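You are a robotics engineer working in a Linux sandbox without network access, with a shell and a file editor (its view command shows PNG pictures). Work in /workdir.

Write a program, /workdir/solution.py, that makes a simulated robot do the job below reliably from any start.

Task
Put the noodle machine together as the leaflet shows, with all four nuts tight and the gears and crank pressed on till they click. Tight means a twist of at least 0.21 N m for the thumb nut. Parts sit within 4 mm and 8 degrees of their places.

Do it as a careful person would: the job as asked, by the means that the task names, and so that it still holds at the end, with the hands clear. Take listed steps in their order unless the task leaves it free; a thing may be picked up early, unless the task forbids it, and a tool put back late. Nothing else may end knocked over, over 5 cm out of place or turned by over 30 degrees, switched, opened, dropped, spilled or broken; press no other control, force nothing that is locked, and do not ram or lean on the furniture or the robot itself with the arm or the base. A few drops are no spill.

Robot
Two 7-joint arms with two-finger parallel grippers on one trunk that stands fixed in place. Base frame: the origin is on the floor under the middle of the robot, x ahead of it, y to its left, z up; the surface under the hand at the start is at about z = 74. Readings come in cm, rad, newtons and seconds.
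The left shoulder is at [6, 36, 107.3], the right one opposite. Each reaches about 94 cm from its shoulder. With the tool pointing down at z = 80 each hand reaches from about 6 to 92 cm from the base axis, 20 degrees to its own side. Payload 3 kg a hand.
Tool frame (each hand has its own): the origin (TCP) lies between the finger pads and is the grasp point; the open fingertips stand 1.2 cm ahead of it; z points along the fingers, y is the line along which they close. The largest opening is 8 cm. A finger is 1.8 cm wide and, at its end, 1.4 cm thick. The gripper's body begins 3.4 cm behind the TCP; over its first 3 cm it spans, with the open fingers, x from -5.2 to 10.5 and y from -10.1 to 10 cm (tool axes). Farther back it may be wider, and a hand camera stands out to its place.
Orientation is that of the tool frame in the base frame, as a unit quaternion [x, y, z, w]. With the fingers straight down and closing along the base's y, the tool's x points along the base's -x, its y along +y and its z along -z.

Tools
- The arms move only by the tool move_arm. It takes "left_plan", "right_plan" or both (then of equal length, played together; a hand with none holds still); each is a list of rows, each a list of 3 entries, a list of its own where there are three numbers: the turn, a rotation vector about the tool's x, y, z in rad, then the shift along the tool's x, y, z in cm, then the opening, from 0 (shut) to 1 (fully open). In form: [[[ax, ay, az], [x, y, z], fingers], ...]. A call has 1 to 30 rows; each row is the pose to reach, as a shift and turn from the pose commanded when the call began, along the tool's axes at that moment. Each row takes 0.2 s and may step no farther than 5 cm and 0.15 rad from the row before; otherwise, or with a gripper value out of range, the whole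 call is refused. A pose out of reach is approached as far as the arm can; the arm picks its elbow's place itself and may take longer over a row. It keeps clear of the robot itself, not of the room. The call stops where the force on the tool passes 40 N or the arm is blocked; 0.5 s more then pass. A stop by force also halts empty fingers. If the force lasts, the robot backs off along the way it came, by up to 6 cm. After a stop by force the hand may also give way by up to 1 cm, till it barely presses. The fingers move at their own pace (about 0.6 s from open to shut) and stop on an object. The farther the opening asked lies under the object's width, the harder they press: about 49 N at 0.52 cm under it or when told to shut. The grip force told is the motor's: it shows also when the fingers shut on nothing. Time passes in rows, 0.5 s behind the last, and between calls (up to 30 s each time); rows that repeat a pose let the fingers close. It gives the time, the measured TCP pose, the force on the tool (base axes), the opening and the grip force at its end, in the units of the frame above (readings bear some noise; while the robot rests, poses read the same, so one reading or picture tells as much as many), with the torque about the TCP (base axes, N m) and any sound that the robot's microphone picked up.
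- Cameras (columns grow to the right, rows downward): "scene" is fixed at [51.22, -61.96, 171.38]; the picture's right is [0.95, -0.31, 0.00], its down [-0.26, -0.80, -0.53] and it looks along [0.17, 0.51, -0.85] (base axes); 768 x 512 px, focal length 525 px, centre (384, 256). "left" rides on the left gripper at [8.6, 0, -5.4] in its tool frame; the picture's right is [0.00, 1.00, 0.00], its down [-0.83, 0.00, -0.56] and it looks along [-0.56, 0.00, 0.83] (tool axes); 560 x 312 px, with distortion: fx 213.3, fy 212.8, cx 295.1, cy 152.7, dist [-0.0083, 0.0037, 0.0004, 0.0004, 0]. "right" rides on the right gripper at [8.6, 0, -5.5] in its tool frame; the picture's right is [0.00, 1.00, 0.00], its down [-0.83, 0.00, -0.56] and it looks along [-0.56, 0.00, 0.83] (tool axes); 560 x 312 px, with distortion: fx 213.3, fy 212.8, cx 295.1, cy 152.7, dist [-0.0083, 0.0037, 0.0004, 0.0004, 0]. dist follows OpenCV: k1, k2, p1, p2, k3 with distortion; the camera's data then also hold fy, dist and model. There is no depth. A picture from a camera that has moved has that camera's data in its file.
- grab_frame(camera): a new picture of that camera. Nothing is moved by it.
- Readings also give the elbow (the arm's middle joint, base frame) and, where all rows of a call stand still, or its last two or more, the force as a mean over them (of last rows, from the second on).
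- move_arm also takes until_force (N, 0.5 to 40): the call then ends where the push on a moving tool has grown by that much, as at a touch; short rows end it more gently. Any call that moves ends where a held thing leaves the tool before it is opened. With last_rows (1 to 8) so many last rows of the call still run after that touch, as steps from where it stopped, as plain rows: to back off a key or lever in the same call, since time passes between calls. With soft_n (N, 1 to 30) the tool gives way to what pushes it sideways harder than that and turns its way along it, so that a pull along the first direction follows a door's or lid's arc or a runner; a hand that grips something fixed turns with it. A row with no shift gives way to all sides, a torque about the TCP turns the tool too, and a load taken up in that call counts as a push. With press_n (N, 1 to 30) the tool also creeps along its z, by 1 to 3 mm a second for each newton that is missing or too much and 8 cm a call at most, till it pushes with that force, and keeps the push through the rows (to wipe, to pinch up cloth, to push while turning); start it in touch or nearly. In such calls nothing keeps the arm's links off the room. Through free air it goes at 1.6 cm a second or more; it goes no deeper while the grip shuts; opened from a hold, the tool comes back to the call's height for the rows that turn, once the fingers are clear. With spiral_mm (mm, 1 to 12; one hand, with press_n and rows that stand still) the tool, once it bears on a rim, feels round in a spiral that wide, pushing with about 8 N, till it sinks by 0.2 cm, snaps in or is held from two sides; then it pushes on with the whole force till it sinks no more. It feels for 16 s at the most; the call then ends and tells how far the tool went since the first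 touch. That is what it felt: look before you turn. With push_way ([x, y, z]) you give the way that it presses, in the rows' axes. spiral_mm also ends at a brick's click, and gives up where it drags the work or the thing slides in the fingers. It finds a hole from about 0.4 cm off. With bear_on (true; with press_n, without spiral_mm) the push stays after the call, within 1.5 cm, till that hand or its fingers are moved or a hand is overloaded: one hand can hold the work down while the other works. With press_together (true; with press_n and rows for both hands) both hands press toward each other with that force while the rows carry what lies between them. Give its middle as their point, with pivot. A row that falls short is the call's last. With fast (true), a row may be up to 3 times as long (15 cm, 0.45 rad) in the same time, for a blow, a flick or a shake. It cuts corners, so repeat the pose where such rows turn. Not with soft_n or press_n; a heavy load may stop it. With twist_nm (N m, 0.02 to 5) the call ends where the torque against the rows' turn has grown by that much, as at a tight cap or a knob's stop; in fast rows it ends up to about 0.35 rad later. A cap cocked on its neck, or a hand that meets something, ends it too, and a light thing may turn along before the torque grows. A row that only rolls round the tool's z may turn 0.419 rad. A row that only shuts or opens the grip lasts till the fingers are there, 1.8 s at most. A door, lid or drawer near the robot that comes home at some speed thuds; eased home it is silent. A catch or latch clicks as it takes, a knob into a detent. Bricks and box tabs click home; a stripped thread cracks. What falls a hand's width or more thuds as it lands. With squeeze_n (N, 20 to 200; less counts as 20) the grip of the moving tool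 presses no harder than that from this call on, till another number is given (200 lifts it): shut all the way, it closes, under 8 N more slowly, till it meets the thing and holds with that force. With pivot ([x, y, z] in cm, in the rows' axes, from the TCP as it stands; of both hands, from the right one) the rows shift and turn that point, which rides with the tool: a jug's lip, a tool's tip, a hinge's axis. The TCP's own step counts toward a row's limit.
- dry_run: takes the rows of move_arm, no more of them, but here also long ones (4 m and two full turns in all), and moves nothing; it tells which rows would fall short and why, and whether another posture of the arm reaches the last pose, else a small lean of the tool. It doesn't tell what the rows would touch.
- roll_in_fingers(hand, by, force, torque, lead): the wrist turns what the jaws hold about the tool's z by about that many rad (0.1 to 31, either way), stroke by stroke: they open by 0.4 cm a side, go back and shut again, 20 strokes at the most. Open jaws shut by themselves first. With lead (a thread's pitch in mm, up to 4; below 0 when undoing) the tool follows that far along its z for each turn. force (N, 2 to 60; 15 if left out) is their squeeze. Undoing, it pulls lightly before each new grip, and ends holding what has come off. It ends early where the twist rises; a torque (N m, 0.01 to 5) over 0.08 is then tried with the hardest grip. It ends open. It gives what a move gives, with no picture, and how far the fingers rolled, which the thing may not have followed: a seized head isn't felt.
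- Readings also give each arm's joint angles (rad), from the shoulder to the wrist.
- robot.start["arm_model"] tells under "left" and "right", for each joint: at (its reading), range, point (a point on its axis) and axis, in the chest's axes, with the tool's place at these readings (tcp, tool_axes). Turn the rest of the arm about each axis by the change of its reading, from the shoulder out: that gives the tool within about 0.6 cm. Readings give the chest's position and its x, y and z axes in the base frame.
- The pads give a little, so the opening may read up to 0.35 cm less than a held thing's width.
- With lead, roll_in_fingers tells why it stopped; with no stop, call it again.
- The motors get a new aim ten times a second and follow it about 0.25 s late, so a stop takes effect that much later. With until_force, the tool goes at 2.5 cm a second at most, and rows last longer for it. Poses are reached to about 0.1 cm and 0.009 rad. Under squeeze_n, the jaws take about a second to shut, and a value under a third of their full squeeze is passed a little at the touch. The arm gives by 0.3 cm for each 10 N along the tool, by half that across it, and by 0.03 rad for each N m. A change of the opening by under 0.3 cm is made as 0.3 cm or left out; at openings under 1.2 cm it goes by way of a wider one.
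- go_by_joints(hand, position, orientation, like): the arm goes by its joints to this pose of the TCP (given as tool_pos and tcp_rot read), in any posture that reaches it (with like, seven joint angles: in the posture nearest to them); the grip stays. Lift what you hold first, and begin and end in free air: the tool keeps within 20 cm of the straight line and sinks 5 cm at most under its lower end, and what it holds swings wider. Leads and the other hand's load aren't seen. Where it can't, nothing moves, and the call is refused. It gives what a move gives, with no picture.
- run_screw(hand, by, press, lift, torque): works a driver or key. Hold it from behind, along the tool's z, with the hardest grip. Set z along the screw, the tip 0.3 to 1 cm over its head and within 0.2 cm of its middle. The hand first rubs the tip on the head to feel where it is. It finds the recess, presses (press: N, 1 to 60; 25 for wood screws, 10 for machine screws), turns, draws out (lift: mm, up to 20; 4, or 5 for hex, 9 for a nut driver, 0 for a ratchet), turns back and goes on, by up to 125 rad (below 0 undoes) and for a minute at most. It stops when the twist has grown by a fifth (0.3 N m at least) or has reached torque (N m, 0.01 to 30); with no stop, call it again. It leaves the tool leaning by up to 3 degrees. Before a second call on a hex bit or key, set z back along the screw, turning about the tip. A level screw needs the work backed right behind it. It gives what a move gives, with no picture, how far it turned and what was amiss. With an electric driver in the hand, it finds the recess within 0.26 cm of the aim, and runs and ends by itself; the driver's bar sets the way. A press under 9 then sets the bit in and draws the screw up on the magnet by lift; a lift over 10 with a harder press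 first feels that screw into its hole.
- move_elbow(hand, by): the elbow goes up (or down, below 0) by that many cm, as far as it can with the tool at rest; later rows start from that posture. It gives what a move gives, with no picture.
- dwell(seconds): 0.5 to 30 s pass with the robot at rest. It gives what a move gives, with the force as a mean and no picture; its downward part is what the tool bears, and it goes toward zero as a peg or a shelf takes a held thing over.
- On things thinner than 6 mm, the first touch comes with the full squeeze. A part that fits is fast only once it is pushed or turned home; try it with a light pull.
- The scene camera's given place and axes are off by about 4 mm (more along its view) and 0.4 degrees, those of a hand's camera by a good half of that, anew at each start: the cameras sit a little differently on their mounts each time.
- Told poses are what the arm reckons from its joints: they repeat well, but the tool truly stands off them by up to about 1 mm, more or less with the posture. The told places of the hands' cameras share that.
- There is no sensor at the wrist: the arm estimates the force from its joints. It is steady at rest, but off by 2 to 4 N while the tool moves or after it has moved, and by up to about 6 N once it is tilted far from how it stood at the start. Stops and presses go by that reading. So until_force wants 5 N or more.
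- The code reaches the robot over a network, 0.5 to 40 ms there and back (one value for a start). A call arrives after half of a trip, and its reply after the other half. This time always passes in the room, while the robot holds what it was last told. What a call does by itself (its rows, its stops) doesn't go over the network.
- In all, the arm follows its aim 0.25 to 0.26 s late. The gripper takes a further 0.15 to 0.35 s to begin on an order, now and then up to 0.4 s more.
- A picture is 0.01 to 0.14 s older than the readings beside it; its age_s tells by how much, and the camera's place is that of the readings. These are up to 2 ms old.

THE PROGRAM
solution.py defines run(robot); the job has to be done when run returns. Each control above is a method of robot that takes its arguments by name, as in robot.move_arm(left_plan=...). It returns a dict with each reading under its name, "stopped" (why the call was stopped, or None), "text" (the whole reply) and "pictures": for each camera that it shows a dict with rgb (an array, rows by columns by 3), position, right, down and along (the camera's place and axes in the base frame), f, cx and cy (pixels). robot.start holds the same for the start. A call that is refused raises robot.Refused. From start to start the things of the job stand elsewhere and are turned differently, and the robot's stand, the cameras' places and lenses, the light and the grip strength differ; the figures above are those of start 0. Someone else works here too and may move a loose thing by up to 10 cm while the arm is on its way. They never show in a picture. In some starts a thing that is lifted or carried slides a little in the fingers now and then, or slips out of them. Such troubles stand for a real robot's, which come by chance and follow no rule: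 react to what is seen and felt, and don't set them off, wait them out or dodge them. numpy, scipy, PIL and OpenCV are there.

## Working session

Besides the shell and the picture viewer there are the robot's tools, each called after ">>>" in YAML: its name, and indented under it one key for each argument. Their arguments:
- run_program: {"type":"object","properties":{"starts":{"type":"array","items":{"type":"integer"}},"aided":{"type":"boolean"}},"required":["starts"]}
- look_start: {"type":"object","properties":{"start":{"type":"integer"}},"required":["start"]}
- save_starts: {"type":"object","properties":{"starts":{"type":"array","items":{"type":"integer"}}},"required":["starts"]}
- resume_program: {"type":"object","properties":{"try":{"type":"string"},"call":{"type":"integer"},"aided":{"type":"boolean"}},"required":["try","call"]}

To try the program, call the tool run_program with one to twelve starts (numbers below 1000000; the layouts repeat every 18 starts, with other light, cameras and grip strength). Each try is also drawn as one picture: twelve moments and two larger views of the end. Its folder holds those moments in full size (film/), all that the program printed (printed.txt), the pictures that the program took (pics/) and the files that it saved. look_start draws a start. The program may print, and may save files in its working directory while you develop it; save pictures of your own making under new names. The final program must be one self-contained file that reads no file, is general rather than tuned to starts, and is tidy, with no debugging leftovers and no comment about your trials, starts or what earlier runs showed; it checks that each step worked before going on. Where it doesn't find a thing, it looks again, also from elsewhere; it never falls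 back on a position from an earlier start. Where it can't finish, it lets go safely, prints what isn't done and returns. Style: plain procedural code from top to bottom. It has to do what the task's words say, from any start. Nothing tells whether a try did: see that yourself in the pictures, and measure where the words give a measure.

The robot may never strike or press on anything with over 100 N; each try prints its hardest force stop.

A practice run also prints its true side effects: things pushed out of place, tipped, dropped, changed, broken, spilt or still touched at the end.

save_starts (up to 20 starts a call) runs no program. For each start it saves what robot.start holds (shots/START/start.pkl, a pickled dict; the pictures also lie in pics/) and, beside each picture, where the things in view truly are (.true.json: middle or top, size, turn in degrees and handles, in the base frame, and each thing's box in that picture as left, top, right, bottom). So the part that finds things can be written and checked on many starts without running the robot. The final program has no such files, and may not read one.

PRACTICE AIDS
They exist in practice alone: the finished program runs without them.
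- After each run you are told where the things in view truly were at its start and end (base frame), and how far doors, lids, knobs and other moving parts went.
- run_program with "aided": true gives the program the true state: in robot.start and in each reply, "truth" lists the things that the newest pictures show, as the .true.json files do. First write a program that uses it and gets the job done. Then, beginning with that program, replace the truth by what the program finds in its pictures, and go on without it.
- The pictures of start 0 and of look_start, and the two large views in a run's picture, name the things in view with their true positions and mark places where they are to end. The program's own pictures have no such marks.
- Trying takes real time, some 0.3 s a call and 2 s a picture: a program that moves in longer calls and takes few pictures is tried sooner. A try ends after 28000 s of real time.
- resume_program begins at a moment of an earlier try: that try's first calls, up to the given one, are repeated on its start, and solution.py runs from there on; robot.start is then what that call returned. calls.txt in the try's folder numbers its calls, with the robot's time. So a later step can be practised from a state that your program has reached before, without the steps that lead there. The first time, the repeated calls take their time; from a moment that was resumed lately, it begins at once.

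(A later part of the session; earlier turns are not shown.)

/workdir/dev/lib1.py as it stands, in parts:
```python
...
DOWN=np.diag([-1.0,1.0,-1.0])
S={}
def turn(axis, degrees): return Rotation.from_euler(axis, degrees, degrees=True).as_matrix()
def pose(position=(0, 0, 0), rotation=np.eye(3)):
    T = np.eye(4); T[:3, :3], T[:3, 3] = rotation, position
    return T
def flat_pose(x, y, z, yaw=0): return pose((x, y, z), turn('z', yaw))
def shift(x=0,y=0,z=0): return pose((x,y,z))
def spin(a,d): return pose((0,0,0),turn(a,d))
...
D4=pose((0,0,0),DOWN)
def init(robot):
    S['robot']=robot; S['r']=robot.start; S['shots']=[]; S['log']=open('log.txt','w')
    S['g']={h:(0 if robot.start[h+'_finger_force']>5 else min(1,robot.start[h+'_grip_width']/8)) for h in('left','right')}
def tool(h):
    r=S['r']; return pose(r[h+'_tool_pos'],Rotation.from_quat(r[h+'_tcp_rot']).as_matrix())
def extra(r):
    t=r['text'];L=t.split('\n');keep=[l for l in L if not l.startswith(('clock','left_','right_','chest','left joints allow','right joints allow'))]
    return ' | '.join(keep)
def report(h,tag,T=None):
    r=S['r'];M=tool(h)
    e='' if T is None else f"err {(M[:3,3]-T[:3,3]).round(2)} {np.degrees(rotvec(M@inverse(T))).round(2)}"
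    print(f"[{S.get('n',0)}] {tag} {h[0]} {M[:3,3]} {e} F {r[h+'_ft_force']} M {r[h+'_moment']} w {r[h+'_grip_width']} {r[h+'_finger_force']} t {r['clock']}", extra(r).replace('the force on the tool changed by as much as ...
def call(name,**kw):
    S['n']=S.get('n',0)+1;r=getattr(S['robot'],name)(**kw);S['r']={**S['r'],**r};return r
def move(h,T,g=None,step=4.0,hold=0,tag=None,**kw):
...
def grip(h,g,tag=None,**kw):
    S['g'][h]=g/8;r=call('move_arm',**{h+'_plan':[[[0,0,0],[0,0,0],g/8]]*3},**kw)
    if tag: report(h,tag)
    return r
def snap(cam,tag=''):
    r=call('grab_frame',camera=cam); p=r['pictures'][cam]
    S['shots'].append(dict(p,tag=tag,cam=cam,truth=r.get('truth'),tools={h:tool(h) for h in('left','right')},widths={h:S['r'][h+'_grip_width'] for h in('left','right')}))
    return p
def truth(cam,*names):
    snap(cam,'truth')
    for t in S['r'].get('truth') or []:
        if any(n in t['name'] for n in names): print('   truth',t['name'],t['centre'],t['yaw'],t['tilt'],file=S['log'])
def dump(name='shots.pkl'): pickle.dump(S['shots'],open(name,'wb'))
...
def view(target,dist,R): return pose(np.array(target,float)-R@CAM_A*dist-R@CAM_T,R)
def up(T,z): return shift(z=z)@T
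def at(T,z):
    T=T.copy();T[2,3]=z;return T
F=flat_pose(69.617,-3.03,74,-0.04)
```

>>> run_program:
  starts: [0,18,36,54]
  aided: true

```text
start 0: the program ran to its end; ended at 166 s after 134 calls; force stops 0; side effects: none; picture: runs/013_start0/film.png
truly, at the start (base frame, cm): grooved roller middle [58.1, 27.9, 76.6], turned 4.0 degrees; grooved roller middle [64.9, 28.4, 76.6], turned 4.0 degrees; smooth roller middle [71.7, 28.8, 77.0], turned 4.0 degrees; long drive roller middle [78.5, 28.2, 77.0], turned 4.0 degrees; short keeper middle [60.7, -18.1, 75.9], turned -78.0 degrees; short keeper middle [59.4, -30.1, 75.9], turned -90.0 degrees; long keeper middle [57.0, -26.0, 75.9], turned -85.0 degrees; long keeper middle [57.2, -34.3, 75.9], turned -94.0 degrees; top strap middle [87.5, 22.1, 75.6], turned -92.0 degrees; top strap middle [92.1, 21.9, 75.6], turned -92.0 degrees; feed chute middle [89.8, -28.1, 75.2], turned -67.0 degrees; thumb nut middle [67.6, -17.4, 74.8], turned -80.0 degrees; thumb nut middle [72.5, -30.6, 74.8], turned -93.0 degrees; thumb nut middle [68.3, -25.8, 74.8], turned -107.0 degrees; thumb nut middle [72.0, -43.1, 74.8], turned -83.0 degrees; small gear middle [74.2, -24.8, 75.1], turned -98.0 degrees
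truly, at the end (base frame, cm): grooved roller middle [63.0, -3.9, 81.5], turned 0.0 degrees; grooved roller middle [66.6, -3.9, 81.5], turned 0.0 degrees; smooth roller middle [71.2, -4.1, 81.5], turned 0.0 degrees; long drive roller middle [75.8, -5.0, 81.5], turned 0.0 degrees; short keeper middle [64.8, -10.5, 84.0], turned -90.0 degrees; short keeper middle [64.8, 4.5, 84.0], turned -90.0 degrees; long keeper middle [73.5, 4.5, 84.0], turned -90.0 degrees; long keeper middle [73.5, -10.5, 84.0], turned -90.0 degrees; top strap middle [87.5, 22.1, 75.6], turned -92.0 degrees; top strap middle [92.1, 21.9, 75.6], turned -92.0 degrees; feed chute middle [89.8, -28.1, 75.2], turned -67.0 degrees; thumb nut middle [67.6, -17.4, 74.8], turned -80.0 degrees; thumb nut middle [72.5, -30.6, 74.8], turned -93.0 degrees; thumb nut middle [68.3, -25.8, 74.8], turned -107.0 degrees; thumb nut middle [72.0, -43.1, 74.8], turned -83.0 degrees; small gear middle [74.2, -24.8, 75.1], turned -98.0 degrees

start 18: the program ran to its end; ended at 168 s after 134 calls; force stops 0; side effects: none; picture: runs/013_start18/film.png
truly, at the start (base frame, cm): grooved roller middle [58.1, 27.9, 76.6], turned 4.0 degrees; grooved roller middle [64.9, 28.4, 76.6], turned 4.0 degrees; smooth roller middle [71.7, 28.8, 77.0], turned 4.0 degrees; long drive roller middle [78.5, 28.2, 77.0], turned 4.0 degrees; short keeper middle [60.7, -18.1, 75.9], turned -78.0 degrees; short keeper middle [59.4, -30.1, 75.9], turned -90.0 degrees; long keeper middle [57.0, -26.0, 75.9], turned -85.0 degrees; long keeper middle [57.2, -34.3, 75.9], turned -94.0 degrees; top strap middle [87.5, 22.1, 75.6], turned -92.0 degrees; top strap middle [92.1, 21.9, 75.6], turned -92.0 degrees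; feed chute middle [89.8, -28.1, 75.2], turned -67.0 degrees; thumb nut middle [67.6, -17.4, 74.8], turned -80.0 degrees; thumb nut middle [72.5, -30.6, 74.8], turned -93.0 degrees; thumb nut middle [68.3, -25.8, 74.8], turned -107.0 degrees; thumb nut middle [72.0, -43.1, 74.8], turned -83.0 degrees; small gear middle [74.2, -24.8, 75.1], turned -98.0 degrees
truly, at the end (base frame, cm): grooved roller middle [62.9, -3.8, 81.5], turned 0.0 degrees; grooved roller middle [66.7, -3.9, 81.5], turned 0.0 degrees; smooth roller middle [71.2, -4.0, 81.5], turned 0.0 degrees; long drive roller middle [75.8, -5.1, 81.5], turned 0.0 degrees; short keeper middle [64.8, -10.5, 84.0], turned -90.0 degrees; short keeper middle [64.8, 4.4, 84.0], turned -90.0 degrees; long keeper middle [61.7, -29.2, 75.9], turned -88.0 degrees; long keeper middle [73.5, -10.5, 84.0], turned -90.0 degrees; top strap middle [87.5, 22.1, 75.6], turned -92.0 degrees; top strap middle [92.1, 21.9, 75.6], turned -92.0 degrees; feed chute middle [89.8, -28.1, 75.2], turned -67.0 degrees; thumb nut middle [67.6, -17.4, 74.8], turned -80.0 degrees; thumb nut middle [72.5, -30.6, 74.8], turned -93.0 degrees; thumb nut middle [68.3, -25.8, 74.8], turned -107.0 degrees; thumb nut middle [72.0, -43.1, 74.8], turned -83.0 degrees; small gear middle [74.2, -24.8, 75.1], turned -98.0 degrees

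start 36: the program ran to its end; ended at 162 s after 134 calls; force stops 0; side effects: none; picture: runs/013_start36/film.png
truly, at the start (base frame, cm): grooved roller middle [58.1, 27.9, 76.6], turned 4.0 degrees; grooved roller middle [64.9, 28.4, 76.6], turned 4.0 degrees; smooth roller middle [71.7, 28.8, 77.0], turned 4.0 degrees; long drive roller middle [78.5, 28.2, 77.0], turned 4.0 degrees; short keeper middle [60.7, -18.0, 75.9], turned -78.0 degrees; short keeper middle [59.4, -30.1, 75.9], turned -90.0 degrees; long keeper middle [57.0, -26.0, 75.9], turned -85.0 degrees; long keeper middle [57.3, -34.3, 75.9], turned -94.0 degrees; top strap middle [87.5, 22.1, 75.6], turned -92.0 degrees; top strap middle [92.1, 22.0, 75.6], turned -92.0 degrees; feed chute middle [89.8, -28.1, 75.2], turned -67.0 degrees; thumb nut middle [67.6, -17.4, 74.8], turned -80.0 degrees; thumb nut middle [72.5, -30.6, 74.8], turned -93.0 degrees; thumb nut middle [68.3, -25.7, 74.8], turned -107.0 degrees; thumb nut middle [72.1, -43.0, 74.8], turned -83.0 degrees; small gear middle [74.3, -24.7, 75.1], turned -98.0 degrees
truly, at the end (base frame, cm): grooved roller middle [63.0, -3.8, 81.5], turned 180.0 degrees; grooved roller middle [66.7, -3.8, 81.5], turned 0.0 degrees; smooth roller middle [71.2, -3.9, 81.5], turned 180.0 degrees; long drive roller middle [75.8, -5.0, 81.5], turned 0.0 degrees; short keeper middle [64.8, -10.5, 84.0], turned -90.0 degrees; short keeper middle [64.8, 4.5, 84.0], turned -90.0 degrees; long keeper middle [73.5, 4.5, 84.0], turned -90.0 degrees; long keeper middle [73.5, -10.5, 84.0], turned -90.0 degrees; top strap middle [87.5, 22.1, 75.6], turned -92.0 degrees; top strap middle [92.1, 22.0, 75.6], turned -92.0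 degrees; feed chute middle [89.8, -28.1, 75.2], turned -67.0 degrees; thumb nut middle [67.6, -17.4, 74.8], turned -80.0 degrees; thumb nut middle [72.5, -30.6, 74.8], turned -93.0 degrees; thumb nut middle [68.3, -25.7, 74.8], turned -107.0 degrees; thumb nut middle [72.1, -43.0, 74.8], turned -83.0 degrees; small gear middle [74.3, -24.7, 75.1], turned -98.0 degrees

start 54: the program ran to its end; ended at 165 s after 134 calls; force stops 1, the hardest at 40 N; side effects: none; picture: runs/013_start54/film.png
truly, at the start (base frame, cm): grooved roller middle [58.1, 27.9, 76.6], turned 4.0 degrees; grooved roller middle [64.9, 28.4, 76.6], turned 4.0 degrees; smooth roller middle [71.7, 28.8, 77.0], turned 4.0 degrees; long drive roller middle [78.5, 28.2, 77.0], turned 4.0 degrees; short keeper middle [60.7, -18.0, 75.9], turned -78.0 degrees; short keeper middle [59.4, -30.1, 75.9], turned -90.0 degrees; long keeper middle [57.0, -26.0, 75.9], turned -85.0 degrees; long keeper middle [57.3, -34.3, 75.9], turned -94.0 degrees; top strap middle [87.5, 22.1, 75.6], turned -92.0 degrees; top strap middle [92.1, 22.0, 75.6], turned -92.0 degrees; feed chute middle [89.8, -28.1, 75.2], turned -67.0 degrees; thumb nut middle [67.6, -17.4, 74.8], turned -80.0 degrees; thumb nut middle [72.5, -30.6, 74.8], turned -93.0 degrees; thumb nut middle [68.3, -25.7, 74.8], turned -107.0 degrees; thumb nut middle [72.1, -43.0, 74.8], turned -83.0 degrees; small gear middle [74.3, -24.7, 75.1], turned -98.0 degrees
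truly, at the end (base frame, cm): grooved roller middle [62.9, -3.8, 81.5], turned 0.0 degrees; grooved roller middle [66.7, -3.9, 81.5], turned 180.0 degrees; smooth roller middle [71.2, -3.9, 81.5], turned 0.0 degrees; long drive roller middle [75.8, -4.9, 81.5], turned 0.0 degrees; short keeper middle [64.8, -10.5, 84.0], turned -90.0 degrees; short keeper middle [64.8, 4.5, 84.0], turned -90.0 degrees; long keeper middle [73.5, 4.5, 84.0], turned -90.0 degrees; long keeper middle [73.5, -10.5, 84.0], turned -90.0 degrees; top strap middle [87.5, 22.1, 75.6], turned -92.0 degrees; top strap middle [92.1, 22.0, 75.6], turned -92.0 degrees; feed chute middle [89.8, -28.1, 75.2], turned -67.0 degrees; thumb nut middle [67.6, -17.4, 74.8], turned -80.0 degrees; thumb nut middle [72.5, -30.6, 74.8], turned -93.0 degrees; thumb nut middle [68.3, -25.7, 74.8], turned -107.0 degrees; thumb nut middle [72.1, -43.0, 74.8], turned -83.0 degrees; small gear middle [74.3, -24.7, 75.1], turned -98.0 degrees
```

```bash
cd /workdir/runs; grep -h "hand\|row\|sound" 013_start*/log.txt | grep -v TOUCH | cut -c1-420; echo; grep -h " r \[" 013_start18/log.txt | cut -c1-200 | sed -n 9,16p
```

```text
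[123] grip r [ 57.32 -34.26  77.24]  F [-1.1, -1.1, 0.5] M [0.08, -0.19, -0.1] w 2.08 35.1 t 153.3 stops so far: 1, the hardest at 40 N | stopped in row 2 (right hand): the force on the tool passed its limit at 40 N (the readings are from after the stop); the commanded pose is now the measured one

[91] grip r [ 56.98 -25.94  77.39]  F [1.4, 0.4, 1.0] M [-0.12, -0.01, -0.13] w 0.0 34.5 t 122.3 
[92] lift r [ 56.92 -26.    82.27] err [-0.07 -0.03 -0.06] [ 0.06  0.25 -0.11] F [1.4, 0.1, -1.5] M [0.07, -0.09, -0.11] w 0.0 33.6 t 123.5 
[93] high r [ 56.98 -25.98  92.1 ] err [-0.01 -0.01  0.1 ] [ 0.19 -0.22 -0.1 ] F [1.3, 1.7, -0.3] M [-0.21, -0.01, -0.04] w 0.0 33.7 t 124.6 
[96] above r [73.54  4.52 89.14] err [0.03 0.05 0.09] [ 0.01  0.13 -0.07] F [0.6, 0.8, -0.2] M [0.11, 0.02, -0.02] w 0.0 34.1 t 128.1 
[98] in r [73.51  4.44 86.24] err [-0.   -0.03  0.99] [ 0.12  0.02 -0.06] F [0.9, 0.8, 2.0] M [0.05, -0.05, 0.08] w 0.0 34.5 t 130.4 stopped in row 8 (right hand): TOUCH
[100] open r [73.51  4.44 86.24]  F [0.8, 0.6, 0.9] M [0.03, -0.09, 0.06] w 2.9 0.0 t 131.8 
[106] down r [ 59.25 -18.36  77.45] err [0.02 0.   0.  ] [-0.19  0.12 -0.14] F [1.3, 1.4, 1.0] M [-0.13, 0.23, 0.08] w 2.9 0.0 t 138.3 
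[107] grip r [ 59.25 -18.37  77.46]  F [1.4, 1.4, 2.0] M [-0.13, 0.15, 0.15] w 2.08 44.0 t 139.8 
```

```bash
cd /workdir/runs; tail -22 013_start54/log.txt | cut -c1-200; grep -h "grip\|lift\|high" 013_start{0,36}/log.txt | cut -c1-150 | awk '{print $2,$3,$(NF-3),$(NF-2)}' | tr '\n' ';'
```

```text
[108] lift r [ 59.25 -18.35  82.42] err [ 0.02  0.01 -0.03] [ 0.03  0.15 -0.09] F [-0.6, 0.1, -3.1] M [-0.21, -0.17, -0.01] w 2.08 34.9 t 137.7 
[109] high r [ 59.26 -18.44  92.  ] err [ 0.03 -0.08  0.  ] [0.04 0.15 0.38] F [0.8, 1.6, -4.8] M [-0.24, -0.04, -0.03] w 2.08 35.0 t 138.8 
[112] above r [ 63.24 -10.6   89.18] err [-0.06 -0.07  0.01] [ 0.14 -0.07 -0.05] F [-1.4, 1.0, -5.4] M [-0.17, -0.33, 0.06] w 2.08 34.4 t 141.1 
[114] in r [ 63.31 -10.51  85.67] err [0.01 0.02 0.3 ] [-0.34 -0.18 -0.03] F [0.1, 3.2, -1.7] M [-0.34, 0.11, -0.14] w 2.08 35.3 t 143.6 stopped in row 10 (right hand): TOUCH
[116] open r [ 63.31 -10.51  85.67]  F [-0.3, 3.0, -1.4] M [-0.35, 0.05, -0.14] w 2.88 0.1 t 145.6 
   truth short keeper [64.8, -10.5, 84.0] -90.0 0
   truth short keeper [64.8, 4.5, 84.0] -90.0 0
   truth long keeper [73.5, 4.5, 84.0] -90.0 0
   truth long keeper [57.3, -34.3, 75.9] -94.0 0
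[122] down r [ 57.33 -34.26  77.23] err [ 0.08 -0.01 -0.02] [ 0.11 -0.    0.38] F [-1.4, -0.9, 0.7] M [0.21, -0.3, 0.02] w 2.88 0.0 t 152.1 
[123] grip r [ 57.32 -34.26  77.24]  F [-1.1, -1.1, 0.5] M [0.08, -0.19, -0.1] w 2.08 35.1 t 153.3 stops so far: 1, the hardest at 40 N | stopped in row 2 (right hand): the force on the tool passed it
[124] lift r [ 57.21 -34.3   82.23] err [-0.04 -0.05 -0.02] [0.01 0.23 0.03] F [-2.4, -0.6, -3.3] M [0.19, -0.15, 0.07] w 2.08 35.4 t 154.4 stops so far: 1, the hardest at 40 N
[125] high r [ 57.2  -34.28  91.98] err [-0.05 -0.03 -0.02] [0.01 0.23 0.03] F [-0.6, 0.0, -2.3] M [0.11, -0.13, 0.14] w 2.08 35.0 t 155.5 stops so far: 1, the hardest at 40 N
[127]  r [ 73.6  -10.5   92.12] err [0.1  0.03 0.12] [-0.23 -0.57  0.04] F [-2.4, 1.0, -2.0] M [0.02, -0.34, 0.08] w 2.08 35.4 t 157.7 stops so far: 1, the hardest at 40 N
[128] above r [ 73.43 -10.49  88.95] err [-0.07  0.04 -0.02] [0.23 0.11 0.04] F [-2.9, 1.6, -0.5] M [-0.11, -0.34, 0.02] w 2.08 34.2 t 158.8 stops so far: 1, the hardest at 40 N
[130] in r [ 73.55 -10.53  85.42] err [0.05 0.   0.25] [ 0.23 -0.    0.04] F [-2.4, 1.2, 3.3] M [-0.2, -0.35, -0.09] w 2.08 35.4 t 161.5 stops so far: 1, the hardest at 40 N
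[132] open r [ 73.52 -10.54  85.42]  F [-2.4, 1.9, 0.9] M [-0.31, -0.24, -0.06] w 2.88 0.0 t 163.7 stops so far: 1, the hardest at 40 N
[133]  r [ 73.54 -10.53  92.78] err [ 0.02  0.01 -0.22] [0. 0. 0.] F [-3.2, 1.6, -1.8] M [0.0, -0.16, 0.08] w 2.88 0.1 t 164.6 stops so far: 1, the hardest at 40 N
   truth short keeper [64.8, -10.5, 84.0] -90.0 0
   truth short keeper [64.8, 4.5, 84.0] -90.0 0
   truth long keeper [73.5, 4.5, 84.0] -90.0 0
   truth long keeper [73.5, -10.5, 84.0] -90.0 0
grip l 4.34 48.6;lift l 4.34 48.6;grip l 4.34 49.1;lift l 4.34 48.8;grip l 3.53 48.8;lift l 3.53 48.6;grip l 3.53 49.0;lift l 3.53 48.9;grip r 2.09 49.4;lift r 2.09 48.3;high r 2.09 48.7;grip r 2.09 48.9;lift r 2.09 49.2;high r 2.09 48.5;grip r 2.09 49.4;lift r 2.09 49.3;high r 2.09 49.0;grip r 2.09 49.1;lift r 2.09 49.2;high r 2.09 48.7;grip l 4.36 29.2;lift l 4.36 29.0;grip l 4.36 29.2;lift l 4.36 29.3;grip l 3.55 29.4;lift l 3.55 29.0;grip l 3.56 28.9;lift l 3.56 28.9;grip r 2.09 29.5;lift r 2.09 28.7;high r 2.09 29.3;grip r 2.09 29.1;lift r 2.09 29.1;high r 2.09 29.0;grip r 2.09 29.4;lift r 2.09 28.3;high r 2.09 28.9;grip r 2.09 28.7;lift r 2.09 29.3;high r 2.09 29.0;
```

```bash
cd /workdir/dev; sed -i "s/keep=\[l for l in L if not l.startswith((/keep=[l for l in L if not l.startswith(('stops so far',/" lib1.py; cat > m3.py <<'E'
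def log(*a): print(*a,file=S['log'])
def strap(x,y,a,sy,lean):
    h='left'
    P=flat_pose(x,y,75.6,a);G=spin('x',lean)@shift(0,0,.65)@D4;T=P@G     # strap x along -y
    move(h,at(T,92),g=2.7);move(h,up(T,6),hold=2);snap(h,'pre')
    move(h,T,tag='down',step=1.5,hold=2);snap(h,'down');grip(h,0,tag='grip',squeeze_n=30);snap(h,'grip')
    move(h,up(T,4),step=2,tag='lift');move(h,at(T,93));snap(h,'held')
    Q=F@shift(0,sy,12.25)@G
    move(h,at(Q,93));move(h,up(Q,3),tag='above',hold=2);snap(h,'above');snap('right','above')
    move(h,up(Q,-.3),step=.4,until_force=8,hold=3,tag='in');log('  seat',(tool(h)[2,3]-Q[2,3]).round(2));snap(h,'in');snap('right','in')
    grip(h,2.7,tag='open')
    move(h,at(tool(h),95));truth(h,'strap')
def run(robot):
    init(robot);h='left'
    move('right',view([69,-11,86],22,turn('z',90)@turn('y',-35)@DOWN),g=8,tag='watch')
    strap(87.51,22.06,-91.6,-7.49,14)
    P=flat_pose(92.1,21.9,76,-1.6);G=shift(-.3,0,0)@spin('y',-40)@spin('z',180)@D4@shift(.9,0,-1.2);T=P@G
    move(h,pose([70,20,98],turn('z',-90)@DOWN))
    move(h,at(T,88)@shift(z=-5),g=7);move(h,up(T,3),hold=2,tag='pre');snap(h,'pre')
    move(h,up(T,-.25),step=.5,until_force=6,hold=2,tag='touch');snap(h,'touch')
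    move(h,shift(x=-5)@up(T,-.25),step=.7,hold=2,tag='drag');snap(h,'drag')
    move(h,up(tool(h),4));truth(h,'strap')
    dump()
E
cat lib1.py m3.py > ../solution.py
```

```text
(no output)
```

>>> resume_program:
  try: "013_start0"
  call: 133
  aided: true

```text
start 0: the program ran to its end; ended at 201 s after 31 calls; force stops 0; side effects: none; picture: runs/014_start0/film.png
truly, at the start (base frame, cm): grooved roller middle [58.1, 27.9, 76.6], turned 4.0 degrees; grooved roller middle [64.9, 28.4, 76.6], turned 4.0 degrees; smooth roller middle [71.7, 28.8, 77.0], turned 4.0 degrees; long drive roller middle [78.5, 28.2, 77.0], turned 4.0 degrees; short keeper middle [60.7, -18.1, 75.9], turned -78.0 degrees; short keeper middle [59.4, -30.1, 75.9], turned -90.0 degrees; long keeper middle [57.0, -26.0, 75.9], turned -85.0 degrees; long keeper middle [57.2, -34.3, 75.9], turned -94.0 degrees; top strap middle [87.5, 22.1, 75.6], turned -92.0 degrees; top strap middle [92.1, 21.9, 75.6], turned -92.0 degrees; feed chute middle [89.8, -28.1, 75.2], turned -67.0 degrees; thumb nut middle [67.6, -17.4, 74.8], turned -80.0 degrees; thumb nut middle [72.5, -30.6, 74.8], turned -93.0 degrees; thumb nut middle [68.3, -25.8, 74.8], turned -107.0 degrees; thumb nut middle [72.0, -43.1, 74.8], turned -83.0 degrees; small gear middle [74.2, -24.8, 75.1], turned -98.0 degrees
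truly, at the end (base frame, cm): grooved roller middle [62.9, -3.9, 81.5], turned 0.0 degrees; grooved roller middle [66.6, -3.9, 81.5], turned 0.0 degrees; smooth roller middle [71.2, -4.1, 81.5], turned 0.0 degrees; long drive roller middle [75.8, -5.0, 81.5], turned 0.0 degrees; short keeper middle [64.8, -10.5, 84.0], turned -90.0 degrees; short keeper middle [64.8, 4.5, 84.0], turned -90.0 degrees; long keeper middle [73.5, 4.5, 84.0], turned -90.0 degrees; long keeper middle [73.5, -10.5, 84.0], turned -90.0 degrees; top strap middle [70.1, -5.3, 84.0], turned -3.0 degrees; top strap middle [88.9, 22.3, 75.6], turned -77.0 degrees; feed chute middle [89.8, -28.1, 75.2], turned -67.0 degrees; thumb nut middle [67.6, -17.4, 74.8], turned -80.0 degrees; thumb nut middle [72.5, -30.6, 74.8], turned -93.0 degrees; thumb nut middle [68.3, -25.8, 74.8], turned -107.0 degrees; thumb nut middle [72.0, -43.1, 74.8], turned -83.0 degrees; small gear middle [74.2, -18.6, 75.1], turned -126.0 degrees
```

```bash
cd /workdir/dev; cat ../runs/014*/log.txt | cut -c1-260; python3 vw.py 014 "[0,2,3,4,5,6,7,8,9,10,11,12]" 1 3
```

```text
[1] watch r [ 69.06 -21.44  94.34] err [ 0.06 -0.04  0.06] [ 0.15 -0.02  0.33] F [1.2, -0.2, -1.0] M [0.08, 0.0, 0.01] w 7.99 0.1 t 168.4 
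[5] down l [87.4  22.05 76.24] err [ 0.05 -0.01  0.01] [-0.24  0.2  -0.39] F [0.1, -0.4, 0.8] M [0.17, 0.13, 0.02] w 2.66 0.1 t 176.2 
[7] grip l [87.4  22.06 76.25]  F [0.2, -0.5, 0.9] M [0.18, 0.14, 0.01] w 1.87 29.0 t 177.9 
[9] lift l [87.24 22.01 80.17] err [-0.11 -0.05 -0.06] [ 0.02 -0.14  0.05] F [0.2, -0.3, -2.2] M [0.03, 0.0, 0.11] w 1.87 28.5 t 178.9 
[12]  l [71.48 -7.04 93.13] err [1.87 3.64 0.13] [ -0.05  -0.24 -10.27] F [2.0, -0.2, -1.2] M [0.05, 0.17, 0.1] w 1.85 28.6 t 183.0 left hand out of reach, approached as far as the arm can: row 11 (row 11: the arm is stretched; short by 1.1 cm and 0.052 rad)
[13] above l [71.09 -7.5  92.49] err [1.48 3.18 2.61] [-0.29 -0.32 -8.67] F [0.5, 0.6, -1.9] M [0.07, 0.04, 0.15] w 1.85 28.4 t 183.7 left hand out of reach, approached as far as the arm can: row 1 (row 1: the arm is stretched; short by 1.7 cm and 0.052 rad)
[16] in l [70.46 -8.08 91.19] err [0.85 2.6  4.61] [-0.3   0.14 -6.76] F [2.3, -0.3, -0.5] M [-0.04, 0.17, 0.22] w 1.85 28.3 t 185.3 left hand out of reach, approached as far as the arm can: row 5 (row 5: the arm is stretched; short by 0.4 cm and 0.017 rad)
  seat 4.31
[19] open l [70.47 -8.08 91.18]  F [0.8, 0.1, 0.9] M [-0.13, 0.04, 0.13] w 2.66 0.2 t 186.9 
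[20]  l [70.31 -7.62 92.67] err [-0.16  0.46 -2.33] [1.15 0.   0.36] F [3.4, 3.4, -4.8] M [0.55, 0.37, 0.22] w 2.66 0.1 t 187.7 left hand out of reach, approached as far as the arm can: row 1 (row 1: the arm is stretched; short by 1.9 cm and 0.0 rad)
   truth top strap [70.1, -5.3, 84.0] -3.0 177
   truth top strap [92.1, 21.9, 75.6] -92.0 0
[24] pre l [91.76 21.88 80.47] err [ 0.04 -0.03 -0.03] [ 0.16 -0.13 -0.17] F [1.2, -2.0, 1.6] M [0.22, 0.28, 0.1] w 6.95 0.1 t 195.3 
[26] touch l [91.77 21.89 77.55] err [ 0.05 -0.02  0.3 ] [-0.35 -0.13 -0.11] F [1.1, -2.2, 1.3] M [0.21, 0.15, 0.13] w 6.95 0.1 t 197.5 stopped in row 8 (left hand): TOUCH
[28] drag l [86.79 22.   77.47] err [0.07 0.09 0.22] [ 0.34  0.01 -0.35] F [3.3, -1.5, 6.9] M [0.34, 0.35, 0.04] w 6.97 0.5 t 200.1 
[30]  l [86.67 21.99 81.07] err [-0.12 -0.01 -0.4 ] [-0.29  0.22  0.14] F [2.8, -2.1, 1.3] M [0.11, 0.36, 0.15] w 6.95 0.0 t 201.0 
   truth top strap [70.1, -5.3, 84.0] -3.0 177
   truth top strap [88.9, 22.3, 75.6] -77.0 0
```

View /workdir/pics/a.png

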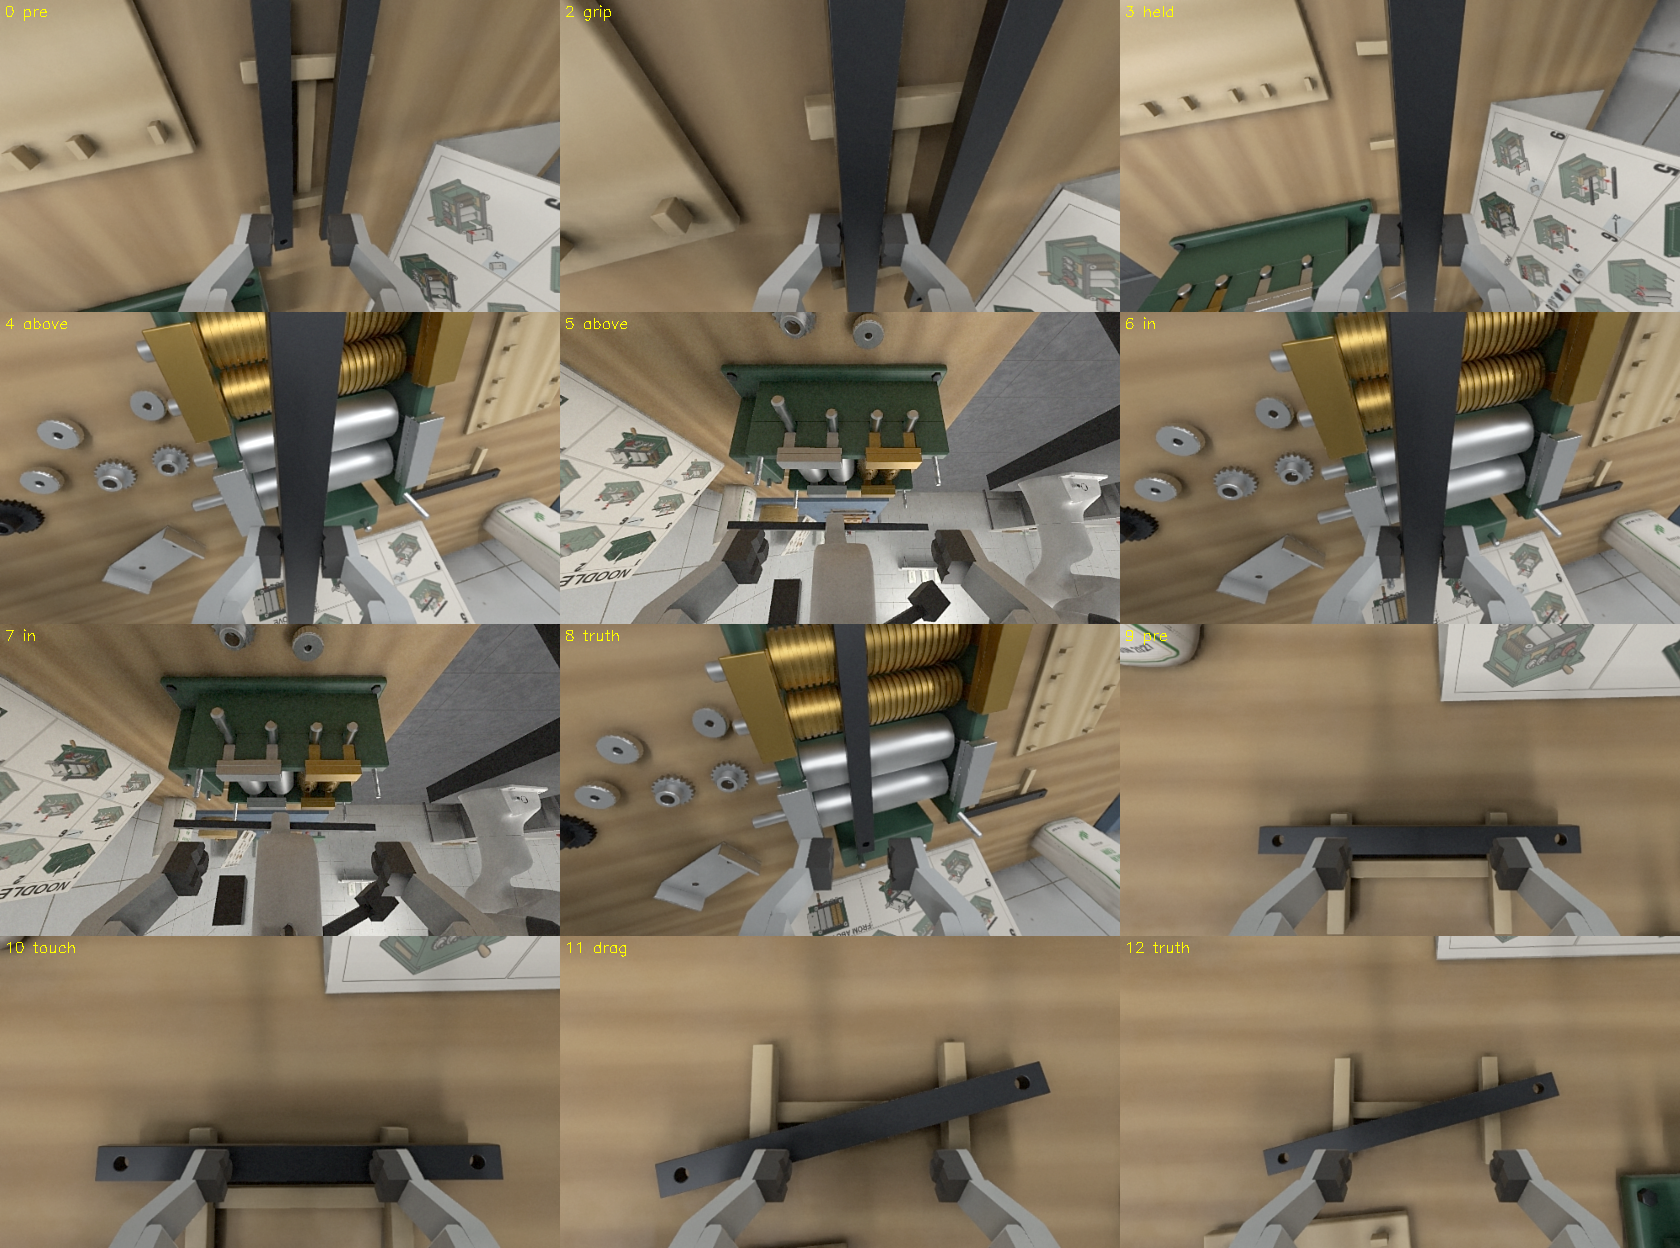

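```bash
cd /workdir/dev; cat >> lib1.py <<'E'
def log(*a): print(*a,file=S['log'],flush=True)
def way(h,v): return (tool(h)[:3,:3].T@np.array(v,float)).tolist()
def true(name,key): return min((t for t in S['r']['truth'] if name in t['name']),key=lambda t:key(t['centre']))
E
cat > m3.py <<'E'
def strap(x,y,a,sy,lean,tests=()):
    h='left'
    P=flat_pose(x,y,75.6,a);G=shift(-3,0,.6)@D4;T=P@spin('x',lean)@G     # strap x along -y
    move(h,at(T,92),g=2.7);move(h,up(T,6),hold=2);snap(h,'pre')
    move(h,T,tag='down',step=1.5,hold=2);grip(h,0,tag='grip',squeeze_n=200);snap(h,'grip')
    move(h,up(T,4),step=2,tag='lift');move(h,at(T,93));snap(h,'held')
    Q=F@shift(0,sy,12.25)@G
    move(h,at(Q,93));move(h,up(Q,3),tag='above',hold=2);snap(h,'above');snap('right','above')
    for dx,dy,da in list(tests)+[(0,0,0)]:
        Q=F@shift(dx,sy+dy,12.25)@spin('z',da)@G
        move(h,up(Q,2.7),hold=2);move(h,up(Q,-.2),step=.3,until_force=5,hold=3,tag='in');log('  seat',dx,dy,da,(tool(h)[2,3]-Q[2,3]).round(2))
        if (dx,dy,da)!=(0,0,0): move(h,up(tool(h),2.7-(tool(h)[2,3]-Q[2,3])),step=1)
    snap(h,'in');snap('right','in')
    grip(h,2.7,tag='open')
    move(h,at(tool(h),91));truth(h,'strap')
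def run(robot):
    init(robot);h='left'
    move('right',view([69,-11,86],22,turn('z',90)@turn('y',-35)@DOWN),g=8,tag='watch')
    strap(87.51,22.06,-91.6,-7.49,14)
    P=flat_pose(92.1,21.9,76,-1.6);G=shift(-.3,0,0)@spin('y',-40)@spin('z',180)@D4@shift(.9,0,-1.2);T=P@G
    move(h,pose([70,20,98],turn('z',-90)@DOWN))
    move(h,at(T,88)@shift(z=-5),g=3);move(h,up(T,3),hold=2,tag='pre')
    move(h,up(T,-.25),step=.5,until_force=6,hold=2,tag='touch');snap(h,'touch')
    move(h,shift(x=-5.3)@tool(h),step=.5,hold=2,tag='drag',press_n=7,push_way=way(h,(0,0,-1)));snap(h,'drag')
    move(h,up(tool(h),4));truth(h,'strap')
    t=true('strap',lambda c:-c[0])
    move(h,pose([75,20,92],turn('z',-90)@DOWN))
    strap(*t['centre'][:2],t['yaw'],7.49,12)
    dump()
E
cat lib1.py m3.py > ../solution.py
```

```text
(no output)
```

>>> resume_program:
  try: "013_start0"
  call: 133
  aided: true

```text
start 0: the program ran to its end; ended at 224 s after 51 calls; force stops 0; side effects: none; picture: runs/015_start0/film.png
truly, at the start (base frame, cm): grooved roller middle [58.1, 27.9, 76.6], turned 4.0 degrees; grooved roller middle [64.9, 28.4, 76.6], turned 4.0 degrees; smooth roller middle [71.7, 28.8, 77.0], turned 4.0 degrees; long drive roller middle [78.5, 28.2, 77.0], turned 4.0 degrees; short keeper middle [60.7, -18.1, 75.9], turned -78.0 degrees; short keeper middle [59.4, -30.1, 75.9], turned -90.0 degrees; long keeper middle [57.0, -26.0, 75.9], turned -85.0 degrees; long keeper middle [57.2, -34.3, 75.9], turned -94.0 degrees; top strap middle [87.5, 22.1, 75.6], turned -92.0 degrees; top strap middle [92.1, 21.9, 75.6], turned -92.0 degrees; feed chute middle [89.8, -28.1, 75.2], turned -67.0 degrees; thumb nut middle [67.6, -17.4, 74.8], turned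 -80.0 degrees; thumb nut middle [72.5, -30.6, 74.8], turned -93.0 degrees; thumb nut middle [68.3, -25.8, 74.8], turned -107.0 degrees; thumb nut middle [72.0, -43.1, 74.8], turned -83.0 degrees; small gear middle [74.2, -24.8, 75.1], turned -98.0 degrees
truly, at the end (base frame, cm): grooved roller middle [63.0, -3.9, 81.5], turned 0.0 degrees; grooved roller middle [66.6, -3.9, 81.5], turned 0.0 degrees; smooth roller middle [71.2, -4.1, 81.5], turned 0.0 degrees; long drive roller middle [75.8, -5.0, 81.5], turned 0.0 degrees; short keeper middle [64.8, -10.5, 84.0], turned -90.0 degrees; short keeper middle [64.8, 4.5, 84.0], turned -90.0 degrees; long keeper middle [73.5, 4.5, 84.0], turned -90.0 degrees; long keeper middle [73.5, -10.5, 84.0], turned -90.0 degrees; top strap middle [69.5, -10.5, 86.3], turned 0.0 degrees; top strap middle [69.6, 4.4, 86.3], turned 0.0 degrees; feed chute middle [89.8, -28.1, 75.2], turned -67.0 degrees; thumb nut middle [67.6, -17.4, 74.8], turned -80.0 degrees; thumb nut middle [72.5, -30.6, 74.8], turned -93.0 degrees; thumb nut middle [68.3, -25.8, 74.8], turned -107.0 degrees; thumb nut middle [72.0, -43.1, 74.8], turned -83.0 degrees; small gear middle [74.2, -18.6, 75.1], turned -126.0 degrees
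```

```bash
cd /workdir/dev; cat ../runs/015*/log.txt | cut -c1-260; python3 vw.py 015 "[0,1,3,4,5,6,8,9,11,14,16,17]" 1 3
```

```text
[1] watch r [ 69.08 -21.39  94.33] err [0.08 0.01 0.05] [ 0.05 -0.12  0.39] F [0.9, 0.1, -1.3] M [0.08, -0.06, 0.01] w 7.99 0.1 t 168.4 
[5] down l [87.43 25.06 76.23] err [-0.02 -0.    0.05] [ 0.05  0.02 -0.11] F [0.9, -1.2, 1.5] M [0.09, 0.13, 0.04] w 2.66 0.1 t 175.0 
[6] grip l [87.43 25.06 76.24]  F [0.9, -1.1, 1.7] M [0.12, 0.14, 0.07] w 1.84 49.4 t 176.5 
[8] lift l [87.49 25.03 80.06] err [ 0.04 -0.03 -0.12] [ 0.13  0.1  -0.1 ] F [0.7, -0.7, -1.6] M [0.09, 0.08, -0.12] w 1.84 49.1 t 177.5 
[12] above l [ 66.6  -10.66  89.95] err [-0.01 -0.14  0.1 ] [-0.11  0.11 -0.3 ] F [1.8, 3.3, 0.9] M [-0.56, 0.19, -0.03] w 1.76 49.0 t 183.1 
[16] in l [ 66.64 -10.52  89.42] err [ 0.03 -0.    2.77] [ 0.34  0.23 -0.07] F [2.4, 0.8, -2.6] M [0.1, 0.37, 0.24] w 1.76 48.7 t 185.5 stopped in row 3 (left hand): the force on the tool changed by as much as was asked (hand on the other arm); the commanded p
  seat 0 0 0 2.57
[19] open l [ 66.59 -10.54  89.5 ]  F [0.3, -0.2, 0.4] M [-0.03, -0.01, 0.15] w 2.75 0.2 t 186.8 
   truth top strap [69.5, -10.5, 86.3] 0.0 0
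   truth top strap [92.1, 21.9, 75.6] -92.0 0
[24] pre l [91.73 22.1  80.52] err [0.01 0.19 0.02] [ 0.36 -0.14  0.27] F [1.9, -2.3, 1.7] M [0.13, 0.25, 0.24] w 3.06 0.1 t 196.7 
[25] touch l [91.73 21.85 77.52] err [ 0.01 -0.06  0.27] [-0.2   0.23 -0.18] F [2.0, -2.3, 1.6] M [0.11, 0.22, 0.12] w 3.06 0.1 t 198.9 stopped in row 8 (left hand): TOUCH
[27] drag l [86.53 21.86 77.51] err [ 0.1   0.01 -0.01] [ 0.18 -0.22 -0.17] F [2.7, -2.0, 8.6] M [0.35, 0.46, 0.15] w 3.06 0.0 t 202.1 
[29]  l [86.42 21.89 81.  ] err [-0.11  0.03 -0.51] [-0.14  0.33  0.07] F [1.5, -2.1, 0.9] M [0.22, 0.29, 0.03] w 3.06 0.0 t 203.0 
   truth top strap [69.5, -10.5, 86.3] 0.0 0
   truth top strap [88.3, 22.2, 75.6] -73.0 0
[35] down l [87.33 25.04 76.18] err [ 0.03  0.01 -0.01] [ 0.02  0.02 -0.07] F [1.4, -1.4, 1.0] M [0.15, 0.03, 0.04] w 2.66 0.1 t 210.9 
[36] grip l [87.34 25.04 76.18]  F [1.7, -1.7, 1.0] M [0.19, -0.04, 0.03] w 1.84 49.1 t 212.5 
[38] lift l [87.23 25.02 80.14] err [-0.07 -0.01 -0.05] [ 0.11 -0.05 -0.06] F [0.3, -0.4, -1.6] M [0.1, 0.08, -0.01] w 1.84 49.1 t 213.6 
[42] above l [66.55  4.45 89.84] err [-0.07 -0.01 -0.01] [ 0.11 -0.23  0.15] F [1.9, 0.7, -1.0] M [-0.16, 0.19, -0.09] w 1.76 49.0 t 218.6 
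[46] in l [66.62  4.39 87.81] err [-0.   -0.07  1.16] [ 0.11 -0.23  0.15] F [1.2, 0.5, -0.8] M [-0.07, 0.3, 0.05] w 1.76 49.0 t 222.0 stopped in row 8 (left hand): TOUCH
  seat 0 0 0 0.96
[49] open l [66.64  4.39 87.84]  F [0.2, -0.3, 1.3] M [-0.03, 0.17, 0.07] w 2.75 0.1 t 223.6 
   truth top strap [69.5, -10.5, 86.3] 0.0 0
   truth top strap [69.6, 4.4, 86.3] 0.0 0
```

View /workdir/pics/a.png

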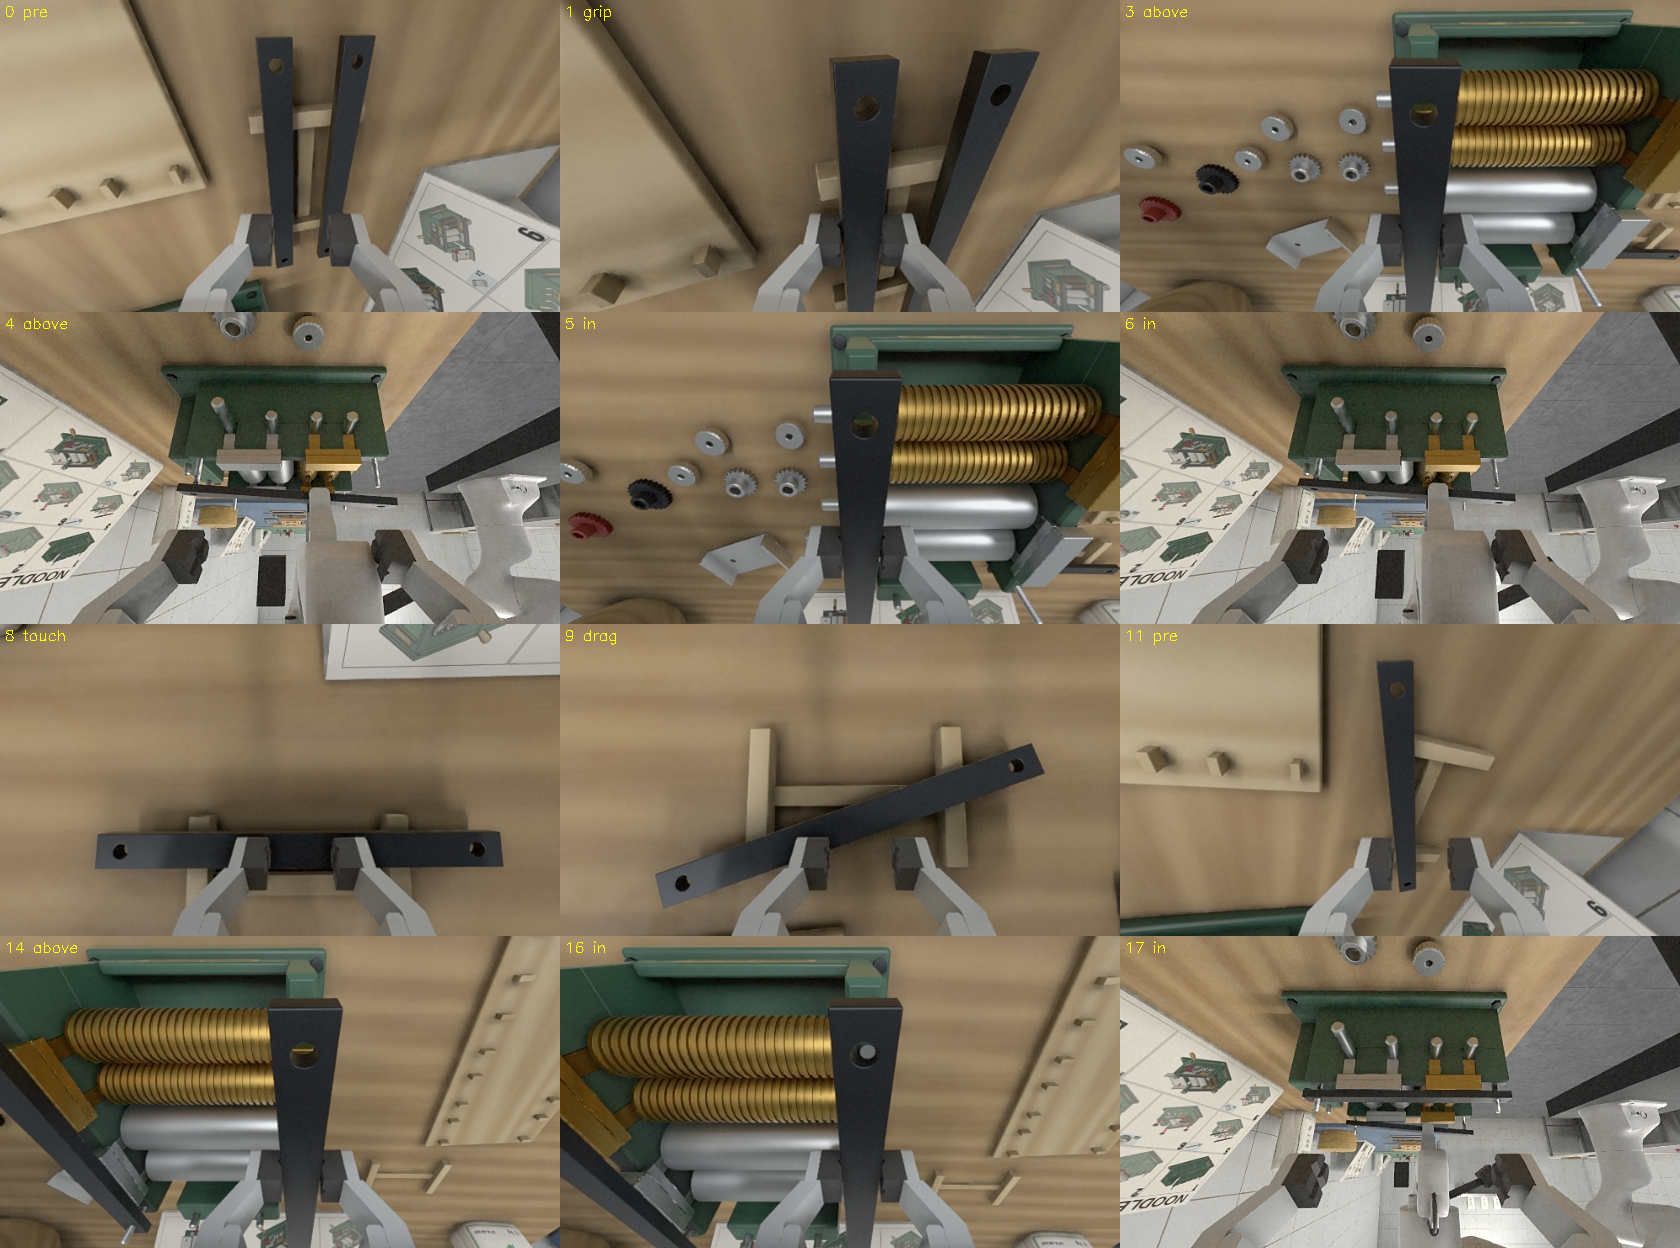

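```bash
cd /workdir/dev; tail -2 ../runs/015_start0/calls.txt; cat > m5.py <<'E'
def nut(x,y,sx,sy,err=(0,0),torque=.28):
    h='right'
    P=flat_pose(x,y,74,0);G=shift(0,0,1.7)@D4;T=P@G
    move(h,at(T,93),g=3.7);move(h,up(T,6),hold=2);snap(h,'pre')
    move(h,T,tag='down',step=1.5,hold=2);grip(h,0,tag='grip',squeeze_n=200);snap(h,'grip')
    move(h,up(T,4),step=2);move(h,at(T,94))
    Q=F@shift(sx+err[0],sy+err[1],12.65)@G
    move(h,at(Q,94));move(h,up(Q,2.2),tag='above',hold=2);snap(h,'above')
    move(h,up(Q,0),step=.2,until_force=5,hold=3,tag='in');log('  seat',(tool(h)[2,3]-Q[2,3]).round(2));snap(h,'in')
    for k in range(5):
        r=call('roll_in_fingers',hand=h,by=31 if k else 6.3,lead=1.0,torque=torque);S['g'][h]=r[h+'_grip_width']/8;report(h,'roll');log('  seat',(tool(h)[2,3]-Q[2,3]).round(2),{k:v for k,v in r.items() if not k.startswith(('left','right','chest','text','pict','truth'))});snap(h,'roll')
        if r['stopped']: break
    grip(h,4.2,tag='open')
    move(h,at(tool(h),93));truth(h,'nut')
def run(robot):
    init(robot)
    move('left',pose([55,35,105],DOWN),g=8);move('right',pose([65,-25,98],DOWN))
    nut(72.5,-30.61,-9.31,-7.49)
    dump()
E
cat lib1.py m5.py > ../solution.py
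```

```text
183 224.3 s move_arm
184 224.3 s grab_frame
```

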